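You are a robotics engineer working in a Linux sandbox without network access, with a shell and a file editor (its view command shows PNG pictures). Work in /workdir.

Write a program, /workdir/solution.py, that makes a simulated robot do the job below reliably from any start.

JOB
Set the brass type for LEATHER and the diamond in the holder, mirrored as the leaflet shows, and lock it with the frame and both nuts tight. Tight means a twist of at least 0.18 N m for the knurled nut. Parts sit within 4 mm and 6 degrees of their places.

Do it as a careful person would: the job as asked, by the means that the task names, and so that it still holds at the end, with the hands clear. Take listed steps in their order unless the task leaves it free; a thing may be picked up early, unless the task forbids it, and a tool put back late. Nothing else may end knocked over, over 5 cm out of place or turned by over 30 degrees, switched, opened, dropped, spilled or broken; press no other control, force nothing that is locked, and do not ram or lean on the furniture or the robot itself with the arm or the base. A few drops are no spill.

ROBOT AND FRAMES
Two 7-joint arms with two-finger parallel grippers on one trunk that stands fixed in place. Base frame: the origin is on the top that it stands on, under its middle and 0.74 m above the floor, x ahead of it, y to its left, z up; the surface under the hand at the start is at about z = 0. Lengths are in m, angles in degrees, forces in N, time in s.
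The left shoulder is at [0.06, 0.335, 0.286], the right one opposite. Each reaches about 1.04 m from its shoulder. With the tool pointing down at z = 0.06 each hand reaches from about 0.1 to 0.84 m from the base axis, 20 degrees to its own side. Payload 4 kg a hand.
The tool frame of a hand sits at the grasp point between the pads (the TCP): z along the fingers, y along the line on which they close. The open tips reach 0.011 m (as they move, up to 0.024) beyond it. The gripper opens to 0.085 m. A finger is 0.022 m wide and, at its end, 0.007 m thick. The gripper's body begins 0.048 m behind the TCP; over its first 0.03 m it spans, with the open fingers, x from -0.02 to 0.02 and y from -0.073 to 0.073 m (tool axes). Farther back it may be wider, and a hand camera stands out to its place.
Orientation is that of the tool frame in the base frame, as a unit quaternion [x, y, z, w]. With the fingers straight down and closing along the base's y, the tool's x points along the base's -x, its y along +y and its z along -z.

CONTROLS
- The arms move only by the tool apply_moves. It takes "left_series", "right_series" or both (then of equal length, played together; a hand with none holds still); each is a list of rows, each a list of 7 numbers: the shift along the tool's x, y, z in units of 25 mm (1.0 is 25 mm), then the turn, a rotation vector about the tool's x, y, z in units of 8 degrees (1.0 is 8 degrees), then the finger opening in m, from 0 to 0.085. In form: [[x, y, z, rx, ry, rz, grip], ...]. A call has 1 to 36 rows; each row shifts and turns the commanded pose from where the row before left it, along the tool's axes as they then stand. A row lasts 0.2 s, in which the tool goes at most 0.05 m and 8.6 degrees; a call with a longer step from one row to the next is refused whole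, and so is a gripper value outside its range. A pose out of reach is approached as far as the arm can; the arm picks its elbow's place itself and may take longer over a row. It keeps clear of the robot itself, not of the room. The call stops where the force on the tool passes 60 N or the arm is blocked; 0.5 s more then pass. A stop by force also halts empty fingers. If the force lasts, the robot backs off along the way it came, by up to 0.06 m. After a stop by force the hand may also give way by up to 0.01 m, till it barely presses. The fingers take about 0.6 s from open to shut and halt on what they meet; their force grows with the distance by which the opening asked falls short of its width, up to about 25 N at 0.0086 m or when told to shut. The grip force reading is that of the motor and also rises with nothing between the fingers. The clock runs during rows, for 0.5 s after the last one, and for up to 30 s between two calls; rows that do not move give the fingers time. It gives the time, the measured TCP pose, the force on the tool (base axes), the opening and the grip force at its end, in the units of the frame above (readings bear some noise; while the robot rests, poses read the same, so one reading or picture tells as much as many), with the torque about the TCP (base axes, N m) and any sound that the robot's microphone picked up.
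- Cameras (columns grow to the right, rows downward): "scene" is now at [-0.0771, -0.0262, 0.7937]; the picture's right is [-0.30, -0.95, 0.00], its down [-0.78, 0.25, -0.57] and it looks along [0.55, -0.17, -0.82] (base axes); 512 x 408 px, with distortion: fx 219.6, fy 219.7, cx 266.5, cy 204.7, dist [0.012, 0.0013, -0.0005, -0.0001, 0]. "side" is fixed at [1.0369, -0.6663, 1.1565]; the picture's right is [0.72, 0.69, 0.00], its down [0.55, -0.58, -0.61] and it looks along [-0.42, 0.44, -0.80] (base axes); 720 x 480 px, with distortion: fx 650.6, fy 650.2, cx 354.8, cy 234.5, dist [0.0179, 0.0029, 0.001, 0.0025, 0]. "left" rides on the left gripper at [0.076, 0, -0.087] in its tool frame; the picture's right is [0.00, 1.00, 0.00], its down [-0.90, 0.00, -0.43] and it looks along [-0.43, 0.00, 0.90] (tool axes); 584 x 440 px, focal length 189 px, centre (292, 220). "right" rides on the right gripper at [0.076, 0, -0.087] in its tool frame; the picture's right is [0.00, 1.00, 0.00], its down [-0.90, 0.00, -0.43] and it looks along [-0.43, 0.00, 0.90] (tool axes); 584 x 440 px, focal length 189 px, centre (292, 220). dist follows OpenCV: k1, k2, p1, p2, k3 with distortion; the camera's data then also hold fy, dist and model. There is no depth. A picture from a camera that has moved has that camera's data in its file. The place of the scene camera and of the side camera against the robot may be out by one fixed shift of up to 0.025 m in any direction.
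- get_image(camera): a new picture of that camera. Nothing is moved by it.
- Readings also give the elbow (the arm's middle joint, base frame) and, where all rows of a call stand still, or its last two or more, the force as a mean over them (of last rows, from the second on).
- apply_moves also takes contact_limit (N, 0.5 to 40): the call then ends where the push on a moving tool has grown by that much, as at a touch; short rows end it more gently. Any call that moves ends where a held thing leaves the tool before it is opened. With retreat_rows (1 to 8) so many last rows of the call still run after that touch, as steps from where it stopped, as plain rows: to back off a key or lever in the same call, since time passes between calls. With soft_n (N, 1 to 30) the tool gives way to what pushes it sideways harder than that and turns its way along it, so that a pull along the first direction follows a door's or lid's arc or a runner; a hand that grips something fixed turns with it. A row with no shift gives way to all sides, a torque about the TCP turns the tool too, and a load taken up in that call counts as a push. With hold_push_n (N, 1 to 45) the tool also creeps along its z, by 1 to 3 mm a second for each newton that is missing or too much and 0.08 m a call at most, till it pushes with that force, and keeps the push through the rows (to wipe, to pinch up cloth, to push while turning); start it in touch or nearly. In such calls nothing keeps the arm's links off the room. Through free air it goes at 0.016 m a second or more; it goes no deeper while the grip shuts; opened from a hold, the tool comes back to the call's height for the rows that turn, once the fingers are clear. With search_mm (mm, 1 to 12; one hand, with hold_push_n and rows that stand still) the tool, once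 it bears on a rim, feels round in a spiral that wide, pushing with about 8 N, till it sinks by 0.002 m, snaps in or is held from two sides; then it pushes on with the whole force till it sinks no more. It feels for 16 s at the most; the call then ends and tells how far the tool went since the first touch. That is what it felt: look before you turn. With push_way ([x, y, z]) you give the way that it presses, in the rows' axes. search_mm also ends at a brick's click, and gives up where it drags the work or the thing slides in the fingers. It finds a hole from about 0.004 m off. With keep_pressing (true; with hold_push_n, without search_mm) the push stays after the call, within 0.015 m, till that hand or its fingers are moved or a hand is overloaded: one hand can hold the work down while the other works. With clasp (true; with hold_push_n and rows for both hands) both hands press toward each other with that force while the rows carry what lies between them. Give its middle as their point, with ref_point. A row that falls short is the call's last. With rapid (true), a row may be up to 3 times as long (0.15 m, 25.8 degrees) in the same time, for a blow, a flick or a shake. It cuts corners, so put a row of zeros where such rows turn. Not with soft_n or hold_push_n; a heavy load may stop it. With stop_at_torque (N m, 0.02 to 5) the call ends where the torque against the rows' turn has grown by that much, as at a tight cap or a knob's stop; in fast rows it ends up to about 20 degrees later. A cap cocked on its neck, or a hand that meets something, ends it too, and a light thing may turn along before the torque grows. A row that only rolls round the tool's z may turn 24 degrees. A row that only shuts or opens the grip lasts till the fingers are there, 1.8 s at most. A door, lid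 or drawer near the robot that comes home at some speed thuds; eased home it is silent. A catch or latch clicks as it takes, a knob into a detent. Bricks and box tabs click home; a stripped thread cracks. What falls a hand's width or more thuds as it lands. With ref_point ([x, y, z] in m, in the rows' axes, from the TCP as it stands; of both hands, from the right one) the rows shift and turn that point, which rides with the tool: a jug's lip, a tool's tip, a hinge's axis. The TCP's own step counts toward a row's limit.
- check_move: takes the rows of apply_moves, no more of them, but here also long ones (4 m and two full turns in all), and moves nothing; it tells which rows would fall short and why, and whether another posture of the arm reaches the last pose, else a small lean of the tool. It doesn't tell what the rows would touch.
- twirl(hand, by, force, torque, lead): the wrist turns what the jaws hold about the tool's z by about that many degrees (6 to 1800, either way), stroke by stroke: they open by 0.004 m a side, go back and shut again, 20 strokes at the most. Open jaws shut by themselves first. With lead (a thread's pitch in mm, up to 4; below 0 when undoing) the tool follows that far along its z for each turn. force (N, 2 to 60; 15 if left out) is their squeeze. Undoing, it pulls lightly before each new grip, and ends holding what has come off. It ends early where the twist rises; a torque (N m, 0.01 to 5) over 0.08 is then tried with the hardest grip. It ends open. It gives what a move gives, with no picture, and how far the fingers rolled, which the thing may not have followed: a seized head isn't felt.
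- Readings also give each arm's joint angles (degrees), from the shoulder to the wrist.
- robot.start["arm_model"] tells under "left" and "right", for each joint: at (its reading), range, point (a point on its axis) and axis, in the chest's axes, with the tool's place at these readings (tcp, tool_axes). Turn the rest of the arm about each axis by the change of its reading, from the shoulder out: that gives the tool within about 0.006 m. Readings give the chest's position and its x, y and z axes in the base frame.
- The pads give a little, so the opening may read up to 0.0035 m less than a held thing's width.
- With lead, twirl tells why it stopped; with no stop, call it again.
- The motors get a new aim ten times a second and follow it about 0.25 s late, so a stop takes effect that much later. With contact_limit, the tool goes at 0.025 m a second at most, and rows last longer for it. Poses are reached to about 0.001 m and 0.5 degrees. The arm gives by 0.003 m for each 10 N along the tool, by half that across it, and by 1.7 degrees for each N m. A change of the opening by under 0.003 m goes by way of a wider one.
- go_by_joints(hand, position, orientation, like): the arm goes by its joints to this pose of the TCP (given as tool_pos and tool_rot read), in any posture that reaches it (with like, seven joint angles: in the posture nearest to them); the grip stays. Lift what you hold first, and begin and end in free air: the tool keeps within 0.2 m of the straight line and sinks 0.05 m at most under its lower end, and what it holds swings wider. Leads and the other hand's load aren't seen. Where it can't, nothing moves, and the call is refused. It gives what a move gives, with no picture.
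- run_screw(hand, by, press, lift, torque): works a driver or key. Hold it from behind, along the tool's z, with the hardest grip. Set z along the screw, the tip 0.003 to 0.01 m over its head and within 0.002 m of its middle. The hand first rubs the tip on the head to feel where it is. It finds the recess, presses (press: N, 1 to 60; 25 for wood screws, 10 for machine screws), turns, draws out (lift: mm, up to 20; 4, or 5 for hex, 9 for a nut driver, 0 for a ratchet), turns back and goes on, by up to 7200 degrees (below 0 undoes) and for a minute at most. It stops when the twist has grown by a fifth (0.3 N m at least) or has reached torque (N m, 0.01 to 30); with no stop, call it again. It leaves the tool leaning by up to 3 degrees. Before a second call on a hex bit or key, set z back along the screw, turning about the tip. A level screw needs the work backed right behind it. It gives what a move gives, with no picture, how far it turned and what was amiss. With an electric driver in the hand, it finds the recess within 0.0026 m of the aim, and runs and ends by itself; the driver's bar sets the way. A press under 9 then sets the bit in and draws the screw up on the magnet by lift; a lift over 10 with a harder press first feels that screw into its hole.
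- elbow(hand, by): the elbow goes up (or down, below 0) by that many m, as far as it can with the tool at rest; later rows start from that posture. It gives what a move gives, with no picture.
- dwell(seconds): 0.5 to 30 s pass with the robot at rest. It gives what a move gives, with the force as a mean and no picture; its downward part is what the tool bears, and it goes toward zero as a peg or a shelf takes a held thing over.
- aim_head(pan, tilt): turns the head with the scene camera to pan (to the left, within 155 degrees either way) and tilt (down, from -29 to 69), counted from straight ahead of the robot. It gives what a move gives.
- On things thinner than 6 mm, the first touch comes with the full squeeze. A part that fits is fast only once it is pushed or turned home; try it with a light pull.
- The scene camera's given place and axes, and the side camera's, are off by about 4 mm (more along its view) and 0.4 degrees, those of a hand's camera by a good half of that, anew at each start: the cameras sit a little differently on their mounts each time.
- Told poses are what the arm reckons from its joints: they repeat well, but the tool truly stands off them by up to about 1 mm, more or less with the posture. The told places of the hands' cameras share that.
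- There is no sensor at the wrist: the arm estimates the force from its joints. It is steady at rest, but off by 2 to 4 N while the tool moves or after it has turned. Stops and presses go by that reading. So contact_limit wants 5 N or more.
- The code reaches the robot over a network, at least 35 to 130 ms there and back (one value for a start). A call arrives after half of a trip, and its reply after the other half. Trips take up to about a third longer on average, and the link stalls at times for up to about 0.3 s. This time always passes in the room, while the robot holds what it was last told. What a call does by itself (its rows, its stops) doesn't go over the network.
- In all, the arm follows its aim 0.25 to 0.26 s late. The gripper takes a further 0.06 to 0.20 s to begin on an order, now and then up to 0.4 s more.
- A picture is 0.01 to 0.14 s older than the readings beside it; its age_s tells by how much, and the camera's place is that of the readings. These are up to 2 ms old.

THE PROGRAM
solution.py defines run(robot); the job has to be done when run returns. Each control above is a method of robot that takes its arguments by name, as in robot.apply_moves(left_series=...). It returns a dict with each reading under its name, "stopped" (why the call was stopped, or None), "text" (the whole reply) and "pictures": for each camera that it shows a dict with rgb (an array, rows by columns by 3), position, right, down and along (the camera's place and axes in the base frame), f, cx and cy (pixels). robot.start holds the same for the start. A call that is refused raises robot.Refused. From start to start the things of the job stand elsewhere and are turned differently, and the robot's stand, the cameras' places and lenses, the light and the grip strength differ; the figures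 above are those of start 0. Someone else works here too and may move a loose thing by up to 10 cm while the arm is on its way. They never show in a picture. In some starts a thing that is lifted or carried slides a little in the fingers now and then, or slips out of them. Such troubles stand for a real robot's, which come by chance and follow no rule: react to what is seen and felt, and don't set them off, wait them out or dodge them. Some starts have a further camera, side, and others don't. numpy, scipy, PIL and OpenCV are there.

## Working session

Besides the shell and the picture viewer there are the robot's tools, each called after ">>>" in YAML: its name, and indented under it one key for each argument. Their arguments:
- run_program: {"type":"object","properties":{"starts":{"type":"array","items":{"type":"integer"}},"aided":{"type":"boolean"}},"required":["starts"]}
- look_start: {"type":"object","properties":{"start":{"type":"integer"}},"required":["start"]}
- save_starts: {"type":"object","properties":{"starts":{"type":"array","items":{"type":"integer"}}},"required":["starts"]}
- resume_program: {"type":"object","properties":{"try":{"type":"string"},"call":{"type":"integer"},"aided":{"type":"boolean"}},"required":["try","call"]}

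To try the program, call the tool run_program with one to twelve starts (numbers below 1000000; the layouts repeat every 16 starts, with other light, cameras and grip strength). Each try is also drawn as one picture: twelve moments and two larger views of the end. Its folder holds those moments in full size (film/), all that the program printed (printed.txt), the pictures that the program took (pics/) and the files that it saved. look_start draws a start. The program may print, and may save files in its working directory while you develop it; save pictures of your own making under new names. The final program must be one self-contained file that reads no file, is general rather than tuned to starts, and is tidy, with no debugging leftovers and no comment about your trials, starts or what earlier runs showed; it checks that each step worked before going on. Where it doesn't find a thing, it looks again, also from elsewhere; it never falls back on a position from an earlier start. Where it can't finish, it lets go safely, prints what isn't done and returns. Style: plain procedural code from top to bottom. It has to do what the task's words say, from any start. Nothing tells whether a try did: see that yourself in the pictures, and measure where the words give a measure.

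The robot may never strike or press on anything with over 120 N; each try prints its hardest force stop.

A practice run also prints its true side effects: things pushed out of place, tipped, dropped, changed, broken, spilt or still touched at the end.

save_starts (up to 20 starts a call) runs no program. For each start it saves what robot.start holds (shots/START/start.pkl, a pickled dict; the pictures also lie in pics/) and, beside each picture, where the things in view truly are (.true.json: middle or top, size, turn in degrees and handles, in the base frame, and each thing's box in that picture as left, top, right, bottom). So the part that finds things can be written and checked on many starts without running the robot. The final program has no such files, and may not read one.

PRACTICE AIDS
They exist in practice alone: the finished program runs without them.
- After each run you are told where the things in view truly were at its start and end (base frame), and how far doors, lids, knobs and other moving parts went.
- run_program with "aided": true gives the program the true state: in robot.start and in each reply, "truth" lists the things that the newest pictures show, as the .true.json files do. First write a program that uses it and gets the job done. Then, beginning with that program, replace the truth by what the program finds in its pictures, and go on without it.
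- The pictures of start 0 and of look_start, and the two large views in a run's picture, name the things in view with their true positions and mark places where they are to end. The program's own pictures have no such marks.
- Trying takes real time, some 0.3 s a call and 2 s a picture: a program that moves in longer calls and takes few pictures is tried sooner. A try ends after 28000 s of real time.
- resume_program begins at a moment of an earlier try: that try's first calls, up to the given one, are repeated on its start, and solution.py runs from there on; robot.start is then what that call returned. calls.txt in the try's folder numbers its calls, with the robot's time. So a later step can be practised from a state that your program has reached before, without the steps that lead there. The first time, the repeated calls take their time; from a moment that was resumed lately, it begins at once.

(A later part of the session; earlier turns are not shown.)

```bash
cd /workdir; cat dev/hook.py dev/chaos.py dev/twist2.py; echo ------; cat dev/t_seat2.py; echo -----; cat dev/t_slot.py; echo ----; cat dev/t_rec.py
```

```text
import pickle as _pickle, time as _time, builtins as _b, traceback as _tb
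np.set_printoptions(precision=3,suppress=True,linewidth=200)
_LOG=open('log.txt','w');_S=SimpleNamespace(job=None,n=0,truth={},depth=0)
def _f(x):
    if isinstance(x,(float,np.floating)): return '0' if abs(x)<1e-6 else f'{x:.3g}' if abs(x)<100 else f'{x:.0f}'
    if isinstance(x,np.ndarray): return '['+' '.join(_f(float(v)) for v in x.ravel())+']'
    if isinstance(x,(list,tuple)): return '('+' '.join(_f(v) for v in x)+')'
    return str(x)
def log(*a):
    _LOG.write(f"{_S.job.reading['time_s'] if _S.job else 0:.0f} "+' '.join(_f(x) for x in a)+'\n');_LOG.flush()
def print(*a):
    log('PRINT',*a)
    if 'done' in str(a[0]).lower(): _b.print(*a)
def rel(a,b):
    d=compose(inverse(a),b);return np.r_[d[0]*1000,Rotation.from_matrix(d[1]).as_rotvec(degrees=True)].round(1)
def kind_of(n):
    return n.split()[1].upper() if n.startswith('letter') else {'diamond type':'D','knurled nut':'nut','locking frame':'frame'}.get(n,n)
def mm(p): return (np.asarray(p)*1000).round(1)
def near_truth(p):
    c=[t for t in _S.truth if kind_of(t['name']) in OUTLINES and 'centre' in t]
    if not c: return ''
    t=min(c,key=lambda t:np.linalg.norm(t['centre']-p));return (kind_of(t['name']),'off',mm(t['centre']-p),t['yaw'],t.get('tilt'))
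class _Robot:
    def __init__(s,r): s.r=r;s.start=r.start;s.Refused=r.Refused
    def __getattr__(s,name):
        def call(**k):
            try: r=getattr(s.r,name)(**k)
            except s.Refused as e: log('refused',name,str(e)[:150]);raise
            _S.n+=1
            if name=='get_image': _S.truth=r.get('truth',[]);_S.pic=r['pictures']
            elif r.get('stopped') and 'contact_limit' not in k and name!='twirl' and 'search_mm' not in k: log('STOPPED',r['time_s'],name,r['stopped'][:70],[mm(r[h+'_tool_pos']) for h in HANDS])
            if 'search_mm' in k: log('SEARCH',[l for l in r['text'].split('\n') if not l.startswith(('left','right','chest','head','time'))][:2])
            if name=='twirl': log('twirl',k['by'],k.get('torque'),r.get('fingers rolled'),str(r['stopped'])[:40])
            if 'sound' in r or 'heard' in r.get('text',''): log('SOUND',[l for l in r['text'].split('\n') if 'sound' in l or 'heard' in l])
            return r
        return call
def _wrap(name,after):
    f=globals()[name]
    def g(*a,**k):
        t=_time.process_time();r=f(*a,**k);after(r,_time.process_time()-t,*a,**k);return r
    globals()[name]=g
_sj=start_job
def start_job(robot):
    _S.job=_sj(_Robot(robot));return _S.job
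def _saw(v,dt,job,hand,opening=None):
    v['n']=_S.n;p=dict(_S.pic[hand]);p['rgb']=cv2.imencode('.png',p['rgb'],[cv2.IMWRITE_PNG_COMPRESSION,1])[1]
    _pickle.dump(dict(pic=p,hand=hand,err=job.camera_error[hand],width=opening or job.reading[hand+'_width'],table=v['table'],truth=_S.truth),open(f'w{_S.n:04d}.pkl','wb'))
_wrap('look',_saw)
_wrap('fit_camera',lambda r,dt,views,h:log('fit_camera',len(views),rel(h,r[0]),r[1],r[2],'cpu',dt))
_wrap('survey',lambda r,dt,job:log('survey',[v['n'] for v in job.overview],[mm(s[:2]).round() for s in job.spots]))
_wrap('recognise',lambda r,dt,views,p,*a:log('recognise',[v['n'] for v in views],mm(p),[(x[1],round(float(x[0]),3),x[3],round(yaw_of(x[2][1])),round(x[2][1][2,2],1)) for x in r[:3]],near_truth(r[0][2][0] if r else p),'cpu',dt))
_wrap('find_frame',lambda r,dt,job,v:log('find_frame',_S.n,[(mm(p.pose[0]),yaw_of(p.pose[1]),p.doubt,near_truth(p.pose[0])) for p in job.parts if p.kind=='frame'],'cpu',dt))
_wrap('travel',lambda r,dt,job,hand,goal:r or log('TRAVEL FAILED',hand,joints_of(job,hand),goal))
_wrap('look_down',lambda r,dt,job,p,*a,**k:r or log('NO VIEW',mm(p)))
def _before(name,before):
    f=globals()[name]
    def g(*a,**k):
        before(*a,**k);return f(*a,**k)
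    globals()[name]=g
def _lean(R): return round(float(np.degrees(np.arcsin(R[2,0]))))
_wrap('plan',lambda w,dt,job,part,seat,skip:log('== plan',part.kind,mm(part.pose[0]),'skip',skip,w and (w.hand,'seat' if w.to_seat else 'turn' if w.grasp.turned is not None else 'move','lean',_lean(tool_for(part.pose,w.grasp.hold)[1]),'to',mm(w.goal[0])),'cpu',dt))
_wrap('badness',lambda r,dt,*a:setattr(_S,'bad',r))
_wrap('fit_edges',lambda r,dt,*a:setattr(_S,'bad',r[1]))
_wrap('sighted',lambda r,dt,job,view,kind,pose,in_seat=False:log('sighted',view['n'],kind,'seat' if in_seat else '',rel(pose,r) if r else 'NONE',_S.bad,near_truth((r or pose)[0])))
_wrap('take',lambda r,dt,job,way:r or log('TAKE FAILED'))
_wrap('press_toward',lambda r,dt,job,hand,tool,step,beyond=0:(beyond or r>.002) and log('press',mm(tool_pose(job,hand)[0]-tool[0]),beyond,'stop' if job.reading['stopped'] else '',job.reading[hand+'_wrist_force'],'w',job.reading[hand+'_width']*1000,job.reading[hand+'_finger_force']))
_wrap('insert',lambda r,dt,job,hand,part,tool:log('insert','ok' if r else 'FAILED',mm(tool_pose(job,hand)[0]-tool[0])))
_wrap('free_below',lambda r,dt,job,*a:r or log('NOT FREE',_S.n,[mm(s) for s in job.spots]))
_before('check_line',lambda job:log('check_line',len(seated(job))))
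_before('search',lambda job,afresh:log('search',afresh))
_wrap('bring',lambda r,dt,job,way:r or log('BRING FAILED'))
_before('look_again',lambda job,part,p,far=True:log('LOOK AGAIN' if far else 'look at',part.kind,mm(p)))
def _tight(r,dt,job,hand):
    look(job,hand);log('tighten' if r else 'NOT TIGHT',near_truth(tool_pose(job,hand)[0]-0.024*Z))
_wrap('tighten',_tight)
_wrap('fit_frame',lambda r,dt,V,*a:log('fit_frame',[v['n'] for v in V],a,mm(r[0][0]),yaw_of(r[0][1]),'tilt',np.degrees(np.arccos(min(r[0][1][2,2],1))),r[1],near_truth(r[0][0]),'cpu',dt))
_wrap('prepare',lambda r,dt,job:r and log('holder',mm(job.holder[0]),yaw_of(job.holder[1]),job.hands))
_run=run
def run(robot):
    try: _run(robot)
    except Exception: log(_tb.format_exc());raise
    log('end cpu',_time.process_time(),'calls',_S.n)


_CH=SimpleNamespace(rng=None,n={'type':0,'frame':0,'nut':0})
_P={'type':(0.35,4),'frame':(0.3,1),'nut':(0.4,2)}
_travel=travel
def travel(job,hand,goal):
    held=[p for p in job.parts if p.held]
    if _CH.rng is None: _CH.rng=np.random.default_rng(int(abs(job.holder[0][0])*1e9)%100000)
    if held and len(job.load[hand]):
        k=held[0].kind if held[0].kind in ('frame','nut') else 'type';r=_CH.rng
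        if r.random()<_P[k][0] and _CH.n[k]<_P[k][1]:
            _CH.n[k]+=1;ph=r.choice(['start','mid','end'],p=[.05,.6,.35] if k=='frame' else [.1,.15,.75])
            route=find_route(job,hand,goal) or []
            if ph=='end':
                _travel(job,hand,goal)
                if r.random()<.6: glide(job,hand,shifted(job.aim[hand],np.r_[r.normal(0,.008,2),0]))
            if ph=='mid' and route:
                q=joints_of(job,hand);swing(job,hand,q+(route[0]-q)*r.uniform(.3,.97))
            set_grip(job,hand,job.reading[hand+'_width']+.02);job.robot.dwell(seconds=1.0);set_grip(job,hand,0)
            log('CHAOS drop',held[0].kind,ph,mm(tool_pose(job,hand)[0]))
            return False
    return _travel(job,hand,goal)


def _nut_yaw(job,hand):
    job.robot.get_image(camera=hand);t=near_truth(tool_pose(job,hand)[0]-0.024*Z)
    return t[3] if t else np.nan
_tighten=tighten
def tighten(job,hand):
    a=_nut_yaw(job,hand);s=job.reading[hand+'_finger_force'];r=_tighten(job,hand)
    log('DELTA',round((a-_nut_yaw(job,hand)+180)%360-180),'strength',s,r)
    return r
------
exec(open('env.py').read())
from multiprocessing import Pool
def one(f):
    run=f.split('/')[-2];out=[];L=open(f).read().split('\n')
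    for i,l in enumerate(L):
        if ' holder [' in l:
            h=re.search(r'holder \[(\S+) (\S+) \S+\] (\S+)',l);H=flat_pose(float(h[1])/1000,float(h[2])/1000,0,float(h[3]))
        m=' check_line' in l and re.match(r'\d+ sighted (\d+) L seat',L[i+1])
        if m:
            n=int(m[1])
            try: V=[wview(run,n+k) for k in (0,2,4)]
            except IndexError: continue
            T=[t for v in V for t in v['truth'] if 'centre' in t and kind_of(t['name']) in SHAPES];empties=0
            for kind,seat in SEATS[:8]:
                pose=compose(H,seat);near=[t for t in T if np.linalg.norm(t['centre']-pose[0])<0.004 and kind_of(t['name'])==kind and (t.get('tilt') or 0)<5]
                empty=all(np.linalg.norm(t['centre']-pose[0])>0.014 for t in T);empties+=empty
                if not near and not (empty and empties<3): continue
                row=[]
                for v in V:
                    p=cut_out(v,pose[0])
                    if not p: row.append((9,9,0));continue
                    s=fit_looks([p],kind,pose,SLIDING,6,0.0);b=badness([p],kind,s,0.0)
                    w=render(p,kind,s)[0]*p['free']
                    row.append((b,np.linalg.norm(s[0]-pose[0]),(p['brass']*w).sum()/(w.sum()+1)))
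                out.append((run,n,kind,bool(near),np.array(row)))
    return out
F=sorted(sum([glob.glob(f'/workdir/runs/{r}*/log.txt') for r in sys.argv[1:]],[]))
with Pool(2) as P: R=sum(P.map(one,F),[])
pickle.dump(R,open('/tmp/seat2.pkl','wb'))
for pos in (True,False):
    A=np.array([r[4] for r in R if r[3]==pos]);b=np.where(A[...,1]<.007,A[...,0],9);s=np.sort(b,1)
    print(pos,len(A),'best',np.percentile(s[:,0],[0,1,5,50,95,99,100]),'second',np.percentile(s[:,1],[0,1,5,50,95,99,100]))
    print('  pass any .11',(s[:,0]<.11).sum(),'two',(s[:,1]<.11).sum(),'any .07',(s[:,0]<.07).sum(),'any .06',(s[:,0]<.06).sum(),'brass',((b<.11)&(A[...,2]>.19)).any(1).sum())
-----
exec(open('env.py').read())
from multiprocessing import Pool
# the last type of the line, as identify would see it: outline doubt against face-only doubt of the upright reading
def todo(runs):
    out=[]
    for f in sorted(sum([glob.glob(f'/workdir/runs/{r}*/log.txt') for r in runs],[])):
        for l in open(f):
            if ' holder [' in l:
                h=re.search(r'holder \[(\S+) (\S+) \S+\] (\S+)',l);H=flat_pose(float(h[1])/1000,float(h[2])/1000,0,float(h[3]))
            m=re.match(r'\d+ recognise \(([\d ]+)()\) \[(\S+) (\S+) (\S+)\]',l)
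            if m:
                p=np.array([float(m[i]) for i in (3,4,5)])/1000
                if (np.abs(local(H,p)[:2])<[.085,.03]).all(): out.append((f.split('/')[-2],[int(n) for n in m[1].split()],p,H))
    return out
def one(c):
    run,ns,p,H=c;V=[wview(run,n) for n in ns]
    T=[t for t in V[-1]['truth'] if 'centre' in t and kind_of(t['name']) in SHAPES]
    if not T: return
    t=min(T,key=lambda t:np.linalg.norm(t['centre'][:2]-p[:2]))
    if np.linalg.norm(t['centre'][:2]-p[:2])>.025: return
    known=[place(flat_pose(*o['centre'],o['yaw']),OUTLINES[kind_of(o['name'])]) for o in T if o is not t and abs(o['centre'][2]-.036)<.002 and not o.get('tilt') and local(H,o['centre'])[0]>local(H,t['centre'])[0]]
    V=[dict(v,free=v['free']&(~hull_mask(v,known,1)|hull_mask(v,[p+disc(.008,0)],0))) for v in V]
    R=recognise(V,p,HOLDER_FLOORS[2:]);P=[x for x,_ in centred(V,p,False)[1]]
    if not R: return
    U=[(badness(P,r[1],r[2],0.0),r) for r in R if r[2][1][2,2]>.99 and r[1]!='nut']
    u=min(U,key=lambda x:x[0]) if U else None
    f=lambda r:f"{r[1]} {r[0]:.3f} fl{r[3]} up{r[2][1][2,2]:.2f} off{np.linalg.norm(r[2][0]-t['centre'])*1000:.1f}"
    return (t.get('tilt') or 0,f"{run[:3]}_{run[9:]} {ns[0]} truth {kind_of(t['name'])} tilt {t.get('tilt')} z{t['centre'][2]} | best {f(R[0])} | "+(f"face {u[0]:.3f} {f(u[1])}" if u else ''))
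with Pool(2) as P: out=[o for o in P.map(one,todo(sys.argv[1:]),2) if o]
for o in sorted(out): print(o[1])
----
import sys,re,glob,time
exec(open('/workdir/dev/env.py').read())
from multiprocessing import Pool
def todo(runs):
    out=[]
    for f in sorted(sum([glob.glob(f'/workdir/runs/{r}*/log.txt') for r in runs],[])):
        for l in open(f):
            m=re.match(r'\d+ recognise \(([\d ]+)()\) \[(\S+) (\S+) (\S+)\]',l)
            if m: out.append((f.split('/')[-2],[int(n) for n in m[1].split()],np.array([float(m[i]) for i in (3,4,5)])/1000,open(f).read()))
    return out
def one(c):
    run,ns,p,txt=c;V=[wview(run,n) for n in ns]
    m=re.search(r'holder \[(\S+) (\S+) \S+\] (\S+)',txt)
    on=m and (np.abs(local(flat_pose(float(m[1])/1000,float(m[2])/1000,0,float(m[3])),p)[:2])<[.145,.05]).all()
    if on and 'H' not in os.environ: return None
    t0=time.process_time();R=recognise(V,p,HOLDER_FLOORS if on else (0.0,BOARD_TOP));dt=time.process_time()-t0
    q=R[0][2][0] if R and R[0][0]<HOPELESS else p
    T=[t for t in V[-1]['truth'] if 'centre' in t and kind_of(t['name']) in SHAPES and np.linalg.norm(t['centre'][:2]-q[:2])<0.03]
    T=min(T,key=lambda t:np.linalg.norm(t['centre']-q)) if T else None
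    desc=f"{run} {ns} {[(r[1],round(float(r[0]),3),r[3],round(yaw_of(r[2][1])),round(float(r[2][1][2,2]),1)) for r in R[:3]]}"
    if T is None: return ('none',R[0][0] if R else 9,dt,desc,bool(R) and R[0][0]<HOPELESS)
    k=kind_of(T['name']);tilt=T.get('tilt') or 0
    if not R: return ('miss',9,dt,desc+k,True)
    d,kind,pose,_=R[0];off=np.abs(T['centre']-pose[0]).max()*1000
    mt=np.degrees(np.arccos(np.clip(pose[1][2,2],-1,1)))
    same=(kind==k if tilt<20 or k=='nut' else kind!='nut')
    tiltok=abs(mt-tilt)<22 or abs(180-mt-tilt)<22 and k!='nut' and tilt>20
    cls='nut' if k=='nut' else 'up' if tilt<20 else 'lying'
    rival=[r[0] for r in R if (r[1]!=kind if cls!='lying' else r[1]=='nut' or r[2][1][2,2]>.9) or cls=='nut' and abs(r[2][1][2,2]-pose[1][2,2])>.5]
    mar=min(rival,default=1)-d
    return (cls,d,dt,desc+f" truth {k} tilt {tilt} off {off:.1f} margin {mar:.2f}",not(same and tiltok and off<3.5 and d<0.16 and mar>0.02))
C=todo(sys.argv[1:])
with Pool(2) as P: out=[o for o in P.map(one,C,4) if o]
for o in out:
    if o[4]: print(o[0],o[3])
for c in ('up','nut','lying','none'):
    d=[o[1] for o in out if o[0]==c]
    if d: print(c,len(d),np.percentile(d,[0,50,90,99,100]),'cpu',np.mean([o[2] for o in out if o[0]==c]))
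```

```bash
cd /workdir; cat src/45_moves.py src/70_grasps.py
```

```text
# ---------------------------------------------------------------- moving

NO_LOAD = np.zeros((0, 4))


def joints_of(job, hand):
    return np.array(job.reading[hand + "_joint angles"], float)


def tool_pose(job, hand):
    return (np.array(job.reading[hand + "_tool_pos"], float),
            Rotation.from_quat(job.reading[hand + "_tool_rot"]).as_matrix())


def take_reading(job, hand, reply, aim):
    """Keep a reply and the pose that later rows start from; True if the call ran to its end."""
    job.reading = reply
    job.aim[hand] = tool_pose(job, hand) if reply["stopped"] or aim is None else aim
    return not reply["stopped"]


def glide(job, hand, pose, step=0.02, **options):
    """Move the tool along a straight line; True if nothing stopped it."""
    start = job.aim[hand]
    spin = Rotation.from_matrix(start[1].T @ pose[1]).as_rotvec(degrees=True)
    count = min(int(max(np.linalg.norm(pose[0] - start[0]) / step, np.linalg.norm(spin) / 6)) + 1, 36)
    axes = start[1] @ Rotation.from_rotvec(np.outer(np.arange(count) / count, spin), degrees=True).as_matrix()
    rows = [[*shift, *(spin / count / 8), job.grip[hand]] for shift in (pose[0] - start[0]) @ axes / count / 0.025]
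    reply = job.robot.apply_moves(**{hand + "_series": np.array(rows).tolist()}, **options)
    return take_reading(job, hand, reply, pose)


def set_grip(job, hand, opening):
    """Open or shut the fingers and give the opening that they come to."""
    job.grip[hand] = float(np.clip(opening, 0, WIDE_OPEN))
    glide(job, hand, job.aim[hand])
    return job.reading[hand + "_width"]


def swing(job, hand, joints, halvings=4):
    """Turn the joints evenly to a posture, in halves where the tool would stray or the robot refuses; True if there."""
    start, pose = joints_of(job, hand), arm_pose(hand, joints)[2]
    way = arm_pose(hand, np.linspace(start, joints, 15))[2][0]
    line = np.linspace(way[0], way[-1], 15)
    if not halvings or np.linalg.norm(way - line, axis=1).max() < 0.12 and way[:, 2].min() > line[:, 2].min() - 0.025:
        try:
            reply = job.robot.go_by_joints(hand=hand, position=pose[0].tolist(), like=joints.tolist(),
                                           orientation=Rotation.from_matrix(pose[1]).as_quat().tolist())
            return take_reading(job, hand, reply, pose)
        except job.robot.Refused:
            if not halvings:
                return glide(job, hand, pose, 0.01)
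    return swing(job, hand, (start + joints) / 2, halvings - 1) and swing(job, hand, joints, halvings - 1)


def travel(job, hand, goal):
    """Take the arm through free air to a posture; True if it got there."""
    route = find_route(job, hand, goal)
    return bool(route) and all(np.abs(via - joints_of(job, hand)).max() < 0.5 or swing(job, hand, via) for via in route)


def parking_posture(hand, room):
    """The arm raised over its own foot, out of the other arm's way."""
    choices = np.array([[first, 10, 0, 45, 0, 40, 0] for first in range(-30, 31, 10)], float)
    return choices[(np.minimum(arm_gaps(hand, choices, room), 0.045) - 1e-4 * np.abs(choices[:, 0])).argmax()]


def park(job, hand):
    return np.abs(joints_of(job, hand) - job.parking[hand]).max() < 10 or travel(job, hand, job.parking[hand])


def go(job, hand, joints):
    """Park the other arm and take this one to a posture; True if both got there."""
    return park(job, OTHER[hand]) and travel(job, hand, joints)


def go_to_best(job, hand, choices):
    """Take the hand to the start of the cheapest of some (cost, poses) in free air; gives the poses, or None."""
    obstacles, balls, found = obstacles_for(job, hand), hand_balls(WIDE_OPEN), []
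    for cost, poses in choices:
        if all(hand_gaps(pose, balls, obstacles + [HEADROOM]) > TRAVEL_GAP for pose in poses):
            posture = best_posture(hand, joints_of(job, hand), poses, obstacles)
            found += [(cost + posture[0], posture[1], poses)] if posture else []
    found.sort(key=lambda each: each[0])
    return next((poses for _, joints, poses in found[:3] if go(job, hand, joints)), None)


# ---------------------------------------------------------------- choosing how to take a part and where to put it

HOVER, PAD_HALF, FINGER_PLAY, BAR_PLAY = 0.055, 0.011, 0.018, 0.012
FRAME_BAR, BAR_MIDDLE = corners((-0.011, 0.011), (-0.0056, 0.0056), (-0.0025, 0.0025)), 0.0163
GRIP_MIDDLES = {"nut": 0.0055 * Z, "frame": 0 * Z}


def is_upright(part):
    return part.kind == "frame" or part.pose[1][2, 2] > 0.95


def part_line(part):
    """Points along the length of a part, in its own frame; those of a small part all lie at its middle."""
    return np.outer(np.linspace(-1, 1, 9), X) * 0.105 * (part.kind == "frame")


def make_grasp(part, axes, ends=(), turned=None, spare=0.002, along=0.0, bar=0):
    """The grasp of a part by a tool with given axes: the pads go deep, but spare some height above its underside.

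    Ends are further limits for the pads, as (direction, distance) in the part's frame; turned is how the part
    will stand when put down; along shifts the grasp along the part's x; bar is the side of the frame's window
    on which alone it is held.
    """
    inner, outline = part.pose[1].T @ axes, FRAME_BAR if bar else OUTLINES[part.kind]
    width, ends = np.ptp(outline @ inner[:, 1]), list(ends)
    opening = width + (BAR_PLAY if bar else FINGER_PLAY)
    if part.kind in TYPE_WIDTHS and abs(inner[1, 1]) > 0.85:
        width = BODY_DEPTH
        ends.append((-Z, 0.0035 - width / 2 * abs(inner[2, 1])))
    for stance in [part.pose[1]] + ([] if turned is None else [turned]):
        down = -Z if part.kind == "frame" else -stance[2]
        ends.append((down, (outline @ down).max() - spare))
    tips = GRIP_MIDDLES.get(part.kind, 0.003 * Z) + 0.009 * inner[:, 2] + along * X
    for direction, distance in ends:
        tips = tips - direction * max(tips @ direction + PAD_HALF * abs(inner[:, 0] @ direction) - distance, 0)
    tool = tips + bar * BAR_MIDDLE * Y - tip_reach(width) * inner[:, 2], inner
    return SimpleNamespace(hold=inverse(tool), width=width, opening=opening, turned=turned)


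def closing_yaws(part):
    """The tool's yaws at which the pads lie against a part's faces; for a lying part, those across its z come first."""
    axes = part.pose[1]
    if abs(axes[2, 2]) < 0.7:
        return np.degrees(np.arctan2(axes[1, 2], axes[0, 2])) + np.array([0, 180, 90, 270])
    return yaw_of(axes) + np.arange(0, 360, 20 if part.kind == "nut" else 90)


def frame_grasps(part, shifts=(0,), bars=(0,), sides=(0, 4, -4, 8, -8)):
    """Grasps across the frame or one of its bars, each with its cost, at some distances from its middle."""
    grasps = []
    for yaw, lean, side, spare, along, bar in itertools.product((0, 180), (0, -15, 15, 25, 35, 42, 50), sides,
                                                                (-0.002, 0.0012), shifts, bars):
        axes = part.pose[1] @ turn(Z, yaw) @ turn(X, side) @ tool_down(0, lean)
        cost = abs(lean) / 40 + min((side / 5) ** 2, 3) + 40 * abs(along) + 500 * spare + 3 * abs(bar)
        grasps.append((cost, make_grasp(part, axes, spare=spare, along=along, bar=bar)))
    return grasps


def setting_grasps(part):
    """Grasps, each with its cost, with which an upright part can go straight to its seat."""
    if not is_upright(part):
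        return []
    if part.kind == "frame":
        return frame_grasps(part)
    if part.kind == "nut":
        return [(0, make_grasp(part, tool_down(yaw), [(-Z, 0)])) for yaw in closing_yaws(part)]
    ends = [(-Z, 0.001), (X, TYPE_WIDTHS[part.kind] / 2 - 0.001)]
    return [(0, make_grasp(part, tool_down(yaw), ends)) for yaw in closing_yaws(part)[::2]]


def turning_grasps(part):
    """Grasps with which a part that would not right itself is turned up, about the line between the pads."""
    if is_upright(part) or part.pose[1][2, 2] > 0.85:
        return []
    grasps = []
    yaws = closing_yaws(part)[:2] if abs(part.pose[1][2, 2]) < 0.7 else closing_yaws(part)
    for yaw, share, low in itertools.product(yaws, (1.0, 0.9), (-40, -33, -26)):
        face = turn(Z, -yaw) @ part.pose[1][:, 2]
        tilt = np.degrees(np.arctan2(face[0], face[2]))
        for step in share * np.array([-90, 90] if abs(tilt) > 150 else [np.clip(tilt, -92, 92)]):
            lean, later = (low, low + step) if step > 0 else (low - step, low)
            turned = tool_down(yaw, later) @ tool_down(yaw, lean).T @ part.pose[1]
            grasps.append((20 * (1 - share), make_grasp(part, tool_down(yaw, lean), turned=turned)))
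    return grasps


def moving_grasps(part):
    """Grasps with which a part is only moved to a handier place; the shallow ones keep above a board's edge."""
    if part.kind == "frame":
        return (frame_grasps(part, shifts=(0, -0.015, 0.015, -0.03, 0.03))
                + frame_grasps(part, bars=(1, -1), sides=(0, 8, -8, 15, -15, 22, -22)))
    return setting_grasps(part) + [
            (abs(lean) / 30 + abs(side) / 5 + 400 * spare,
             make_grasp(part, turn(Z, yaw) @ turn(X, side) @ tool_down(0, lean), spare=spare))
            for yaw in closing_yaws(part) for lean in (0, 15, -15, -25, -35, 30, 40, 50, 60) for side in (0, 10, -10)
            for spare in ([0.002] if is_upright(part) else [0.002, 0.0095])]


def tool_for(pose, hold):
    return compose(pose, inverse(hold))


def above(tool, distance=HOVER):
    """A tool's pose drawn back from a grasp, halfway between upward and backward."""
    return shifted(tool, distance * unit(Z - tool[1][:, 2]))


def reach_for(job, hand, tool, opening, obstacles):
    """The (cost, joint angles) from which the open hand goes straight to a grasp, or None."""
    balls, way = hand_balls(opening), np.array([above(tool, share * HOVER)[0] for share in (0, 0.2, 0.5, 1)])
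    gap = hand_gaps((way, tool[1]), balls, obstacles[1:]).min()
    if gap < 0.001 or place(tool, balls[:, :3])[:, 2].min() < 0 or hand_gaps(tool, balls[-5:], obstacles) < 0.004:
        return None
    found = best_posture(hand, joints_of(job, hand), [above(tool), tool], obstacles)
    return found and (found[0] + 1.5 * ramp(gap, 0.008, 0.001), found[1])


def takeable(job, part, grasps, pose):
    """Those of the grasps that some hand can make with a part at a pose: (cost, hand, grasp, joint angles above it)."""
    found = []
    for hand in job.hands:
        obstacles = obstacles_for(job, hand, part)
        for cost, grasp in grasps:
            reach = reach_for(job, hand, tool_for(pose, grasp.hold), grasp.opening, obstacles)
            if reach:
                found.append((cost + reach[0] + 3 * (hand != job.hands[0]), hand, grasp, reach[1]))
    return sorted(found, key=lambda choice: choice[0])


def approaches(job, hand, now, grasp, goals, obstacles):
    """Those of some (cost, pose) to which a held part can be brought: (cost, pose, joint angles above it)."""
    found, balls = [], hand_balls(grasp.width)
    for cost, pose in goals:
        tool = tool_for(pose, grasp.hold)
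        posture = best_posture(hand, now, [shifted(tool, HOVER * Z), tool], obstacles)
        if posture:
            way = np.linspace(now, posture[1], 12)
            gap = min(hand_gaps(arm_pose(hand, way)[2], balls, obstacles).min(), arm_gaps(hand, way, obstacles).min())
            risk = 10 * exposure(job, hand, way).max() + 3 * ramp(gap, 0.01, -0.05)
            found.append((cost + posture[0] + abs(posture[1][6]) / 100 + risk, pose, posture[1]))
    return sorted(found, key=lambda each: each[0])


def seat_goals(job, hand, kind, seat):
    """The poses in which a part may go into its seat; a type's pads have to keep off its neighbour."""
    yaws = {"nut": range(0, 360, 30), "frame": (0, 180)}.get(kind, (0,))
    return [(0, compose(job.holder_for[hand], changed(seat, [5], yaw))) for yaw in yaws]


def room_to_rest(job, part, grasp, pose, obstacles):
    """Whether a part at a pose, and the hand that lets go of it, are clear of all things, known or not."""
    things = obstacles[1:] + [rod(spot * [1, 1, 0], spot, 0.016) for spot in job.spots + job.dismissed]
    body, hand = np.c_[part_line(part), np.full(9, 0.05)], hand_balls(grasp.opening)
    return hand_gaps(pose, body, things) > 0 and hand_gaps(tool_for(pose, grasp.hold), hand, things) > 0.01


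def resting_goals(job, part, grasp, obstacles):
    """Poses on the bare table near the holder in which a held part can be put down for a new grasp."""
    stance = np.eye(3) if is_upright(part) else part.pose[1] if grasp.turned is None else grasp.turned
    goals = []
    for x, y in itertools.product((0, -0.06, 0.06, -0.12, 0.12, -0.2), (-0.11, -0.16, -0.21, 0.1)):
        if len(goals) < 60:
            middle = place(job.holder, (x, y, -(OUTLINES[part.kind] @ stance[2]).min()))
            poses = [(middle, turn(Z, yaw) @ stance) for yaw in range(0, 360, 30)]
            goals += [(2 * np.hypot(x, y), pose) for pose in poses if room_to_rest(job, part, grasp, pose, obstacles)]
    return goals


def ways_for(job, part, pose, grasps, seat):
    """Ways to take a part from a pose and bring it to its seat, or without one to the table; the best first."""
    ways = []
    for cost, hand, grasp, joints in takeable(job, part, grasps, pose)[:12]:
        obstacles = obstacles_for(job, hand, part)
        goals = seat_goals(job, hand, part.kind, seat) if seat else resting_goals(job, part, grasp, obstacles)
        ways += [SimpleNamespace(part=part, hand=hand, grasp=grasp, to_seat=bool(seat), start=joints, cost=cost + more,
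                                 goal=goal, end=end)
                 for more, goal, end in approaches(job, hand, joints, grasp, goals, obstacles)[:1]]
    return sorted(ways, key=lambda way: way.cost)


def handy(job, part, pose):
    """Whether a part that is put down at a pose can go on from there: to a seat for its kind, or to be turned up."""
    there = SimpleNamespace(kind=part.kind, pose=pose)
    if not is_upright(there):
        return len(takeable(job, part, turning_grasps(there), pose)) > 1
    seats = [seat for kind, seat in SEATS if kind == part.kind]
    return not seats or bool(ways_for(job, part, pose, setting_grasps(there), seats[-1]))


def plan(job, part, seat, skip):
    """How to take a part and where to bring it: to its seat if it has one, else upright, else to a handier place.

    So many of the best ways as skip says are passed over, as long as there are others.
    """
    ways = ways_for(job, part, part.pose, setting_grasps(part), seat) if seat else []
    for grasps_for in (turning_grasps, moving_grasps):
        if len(ways) <= skip:
            ways += ways_for(job, part, part.pose, grasps_for(part), None)
    return ways[skip % len(ways)] if ways else None
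```

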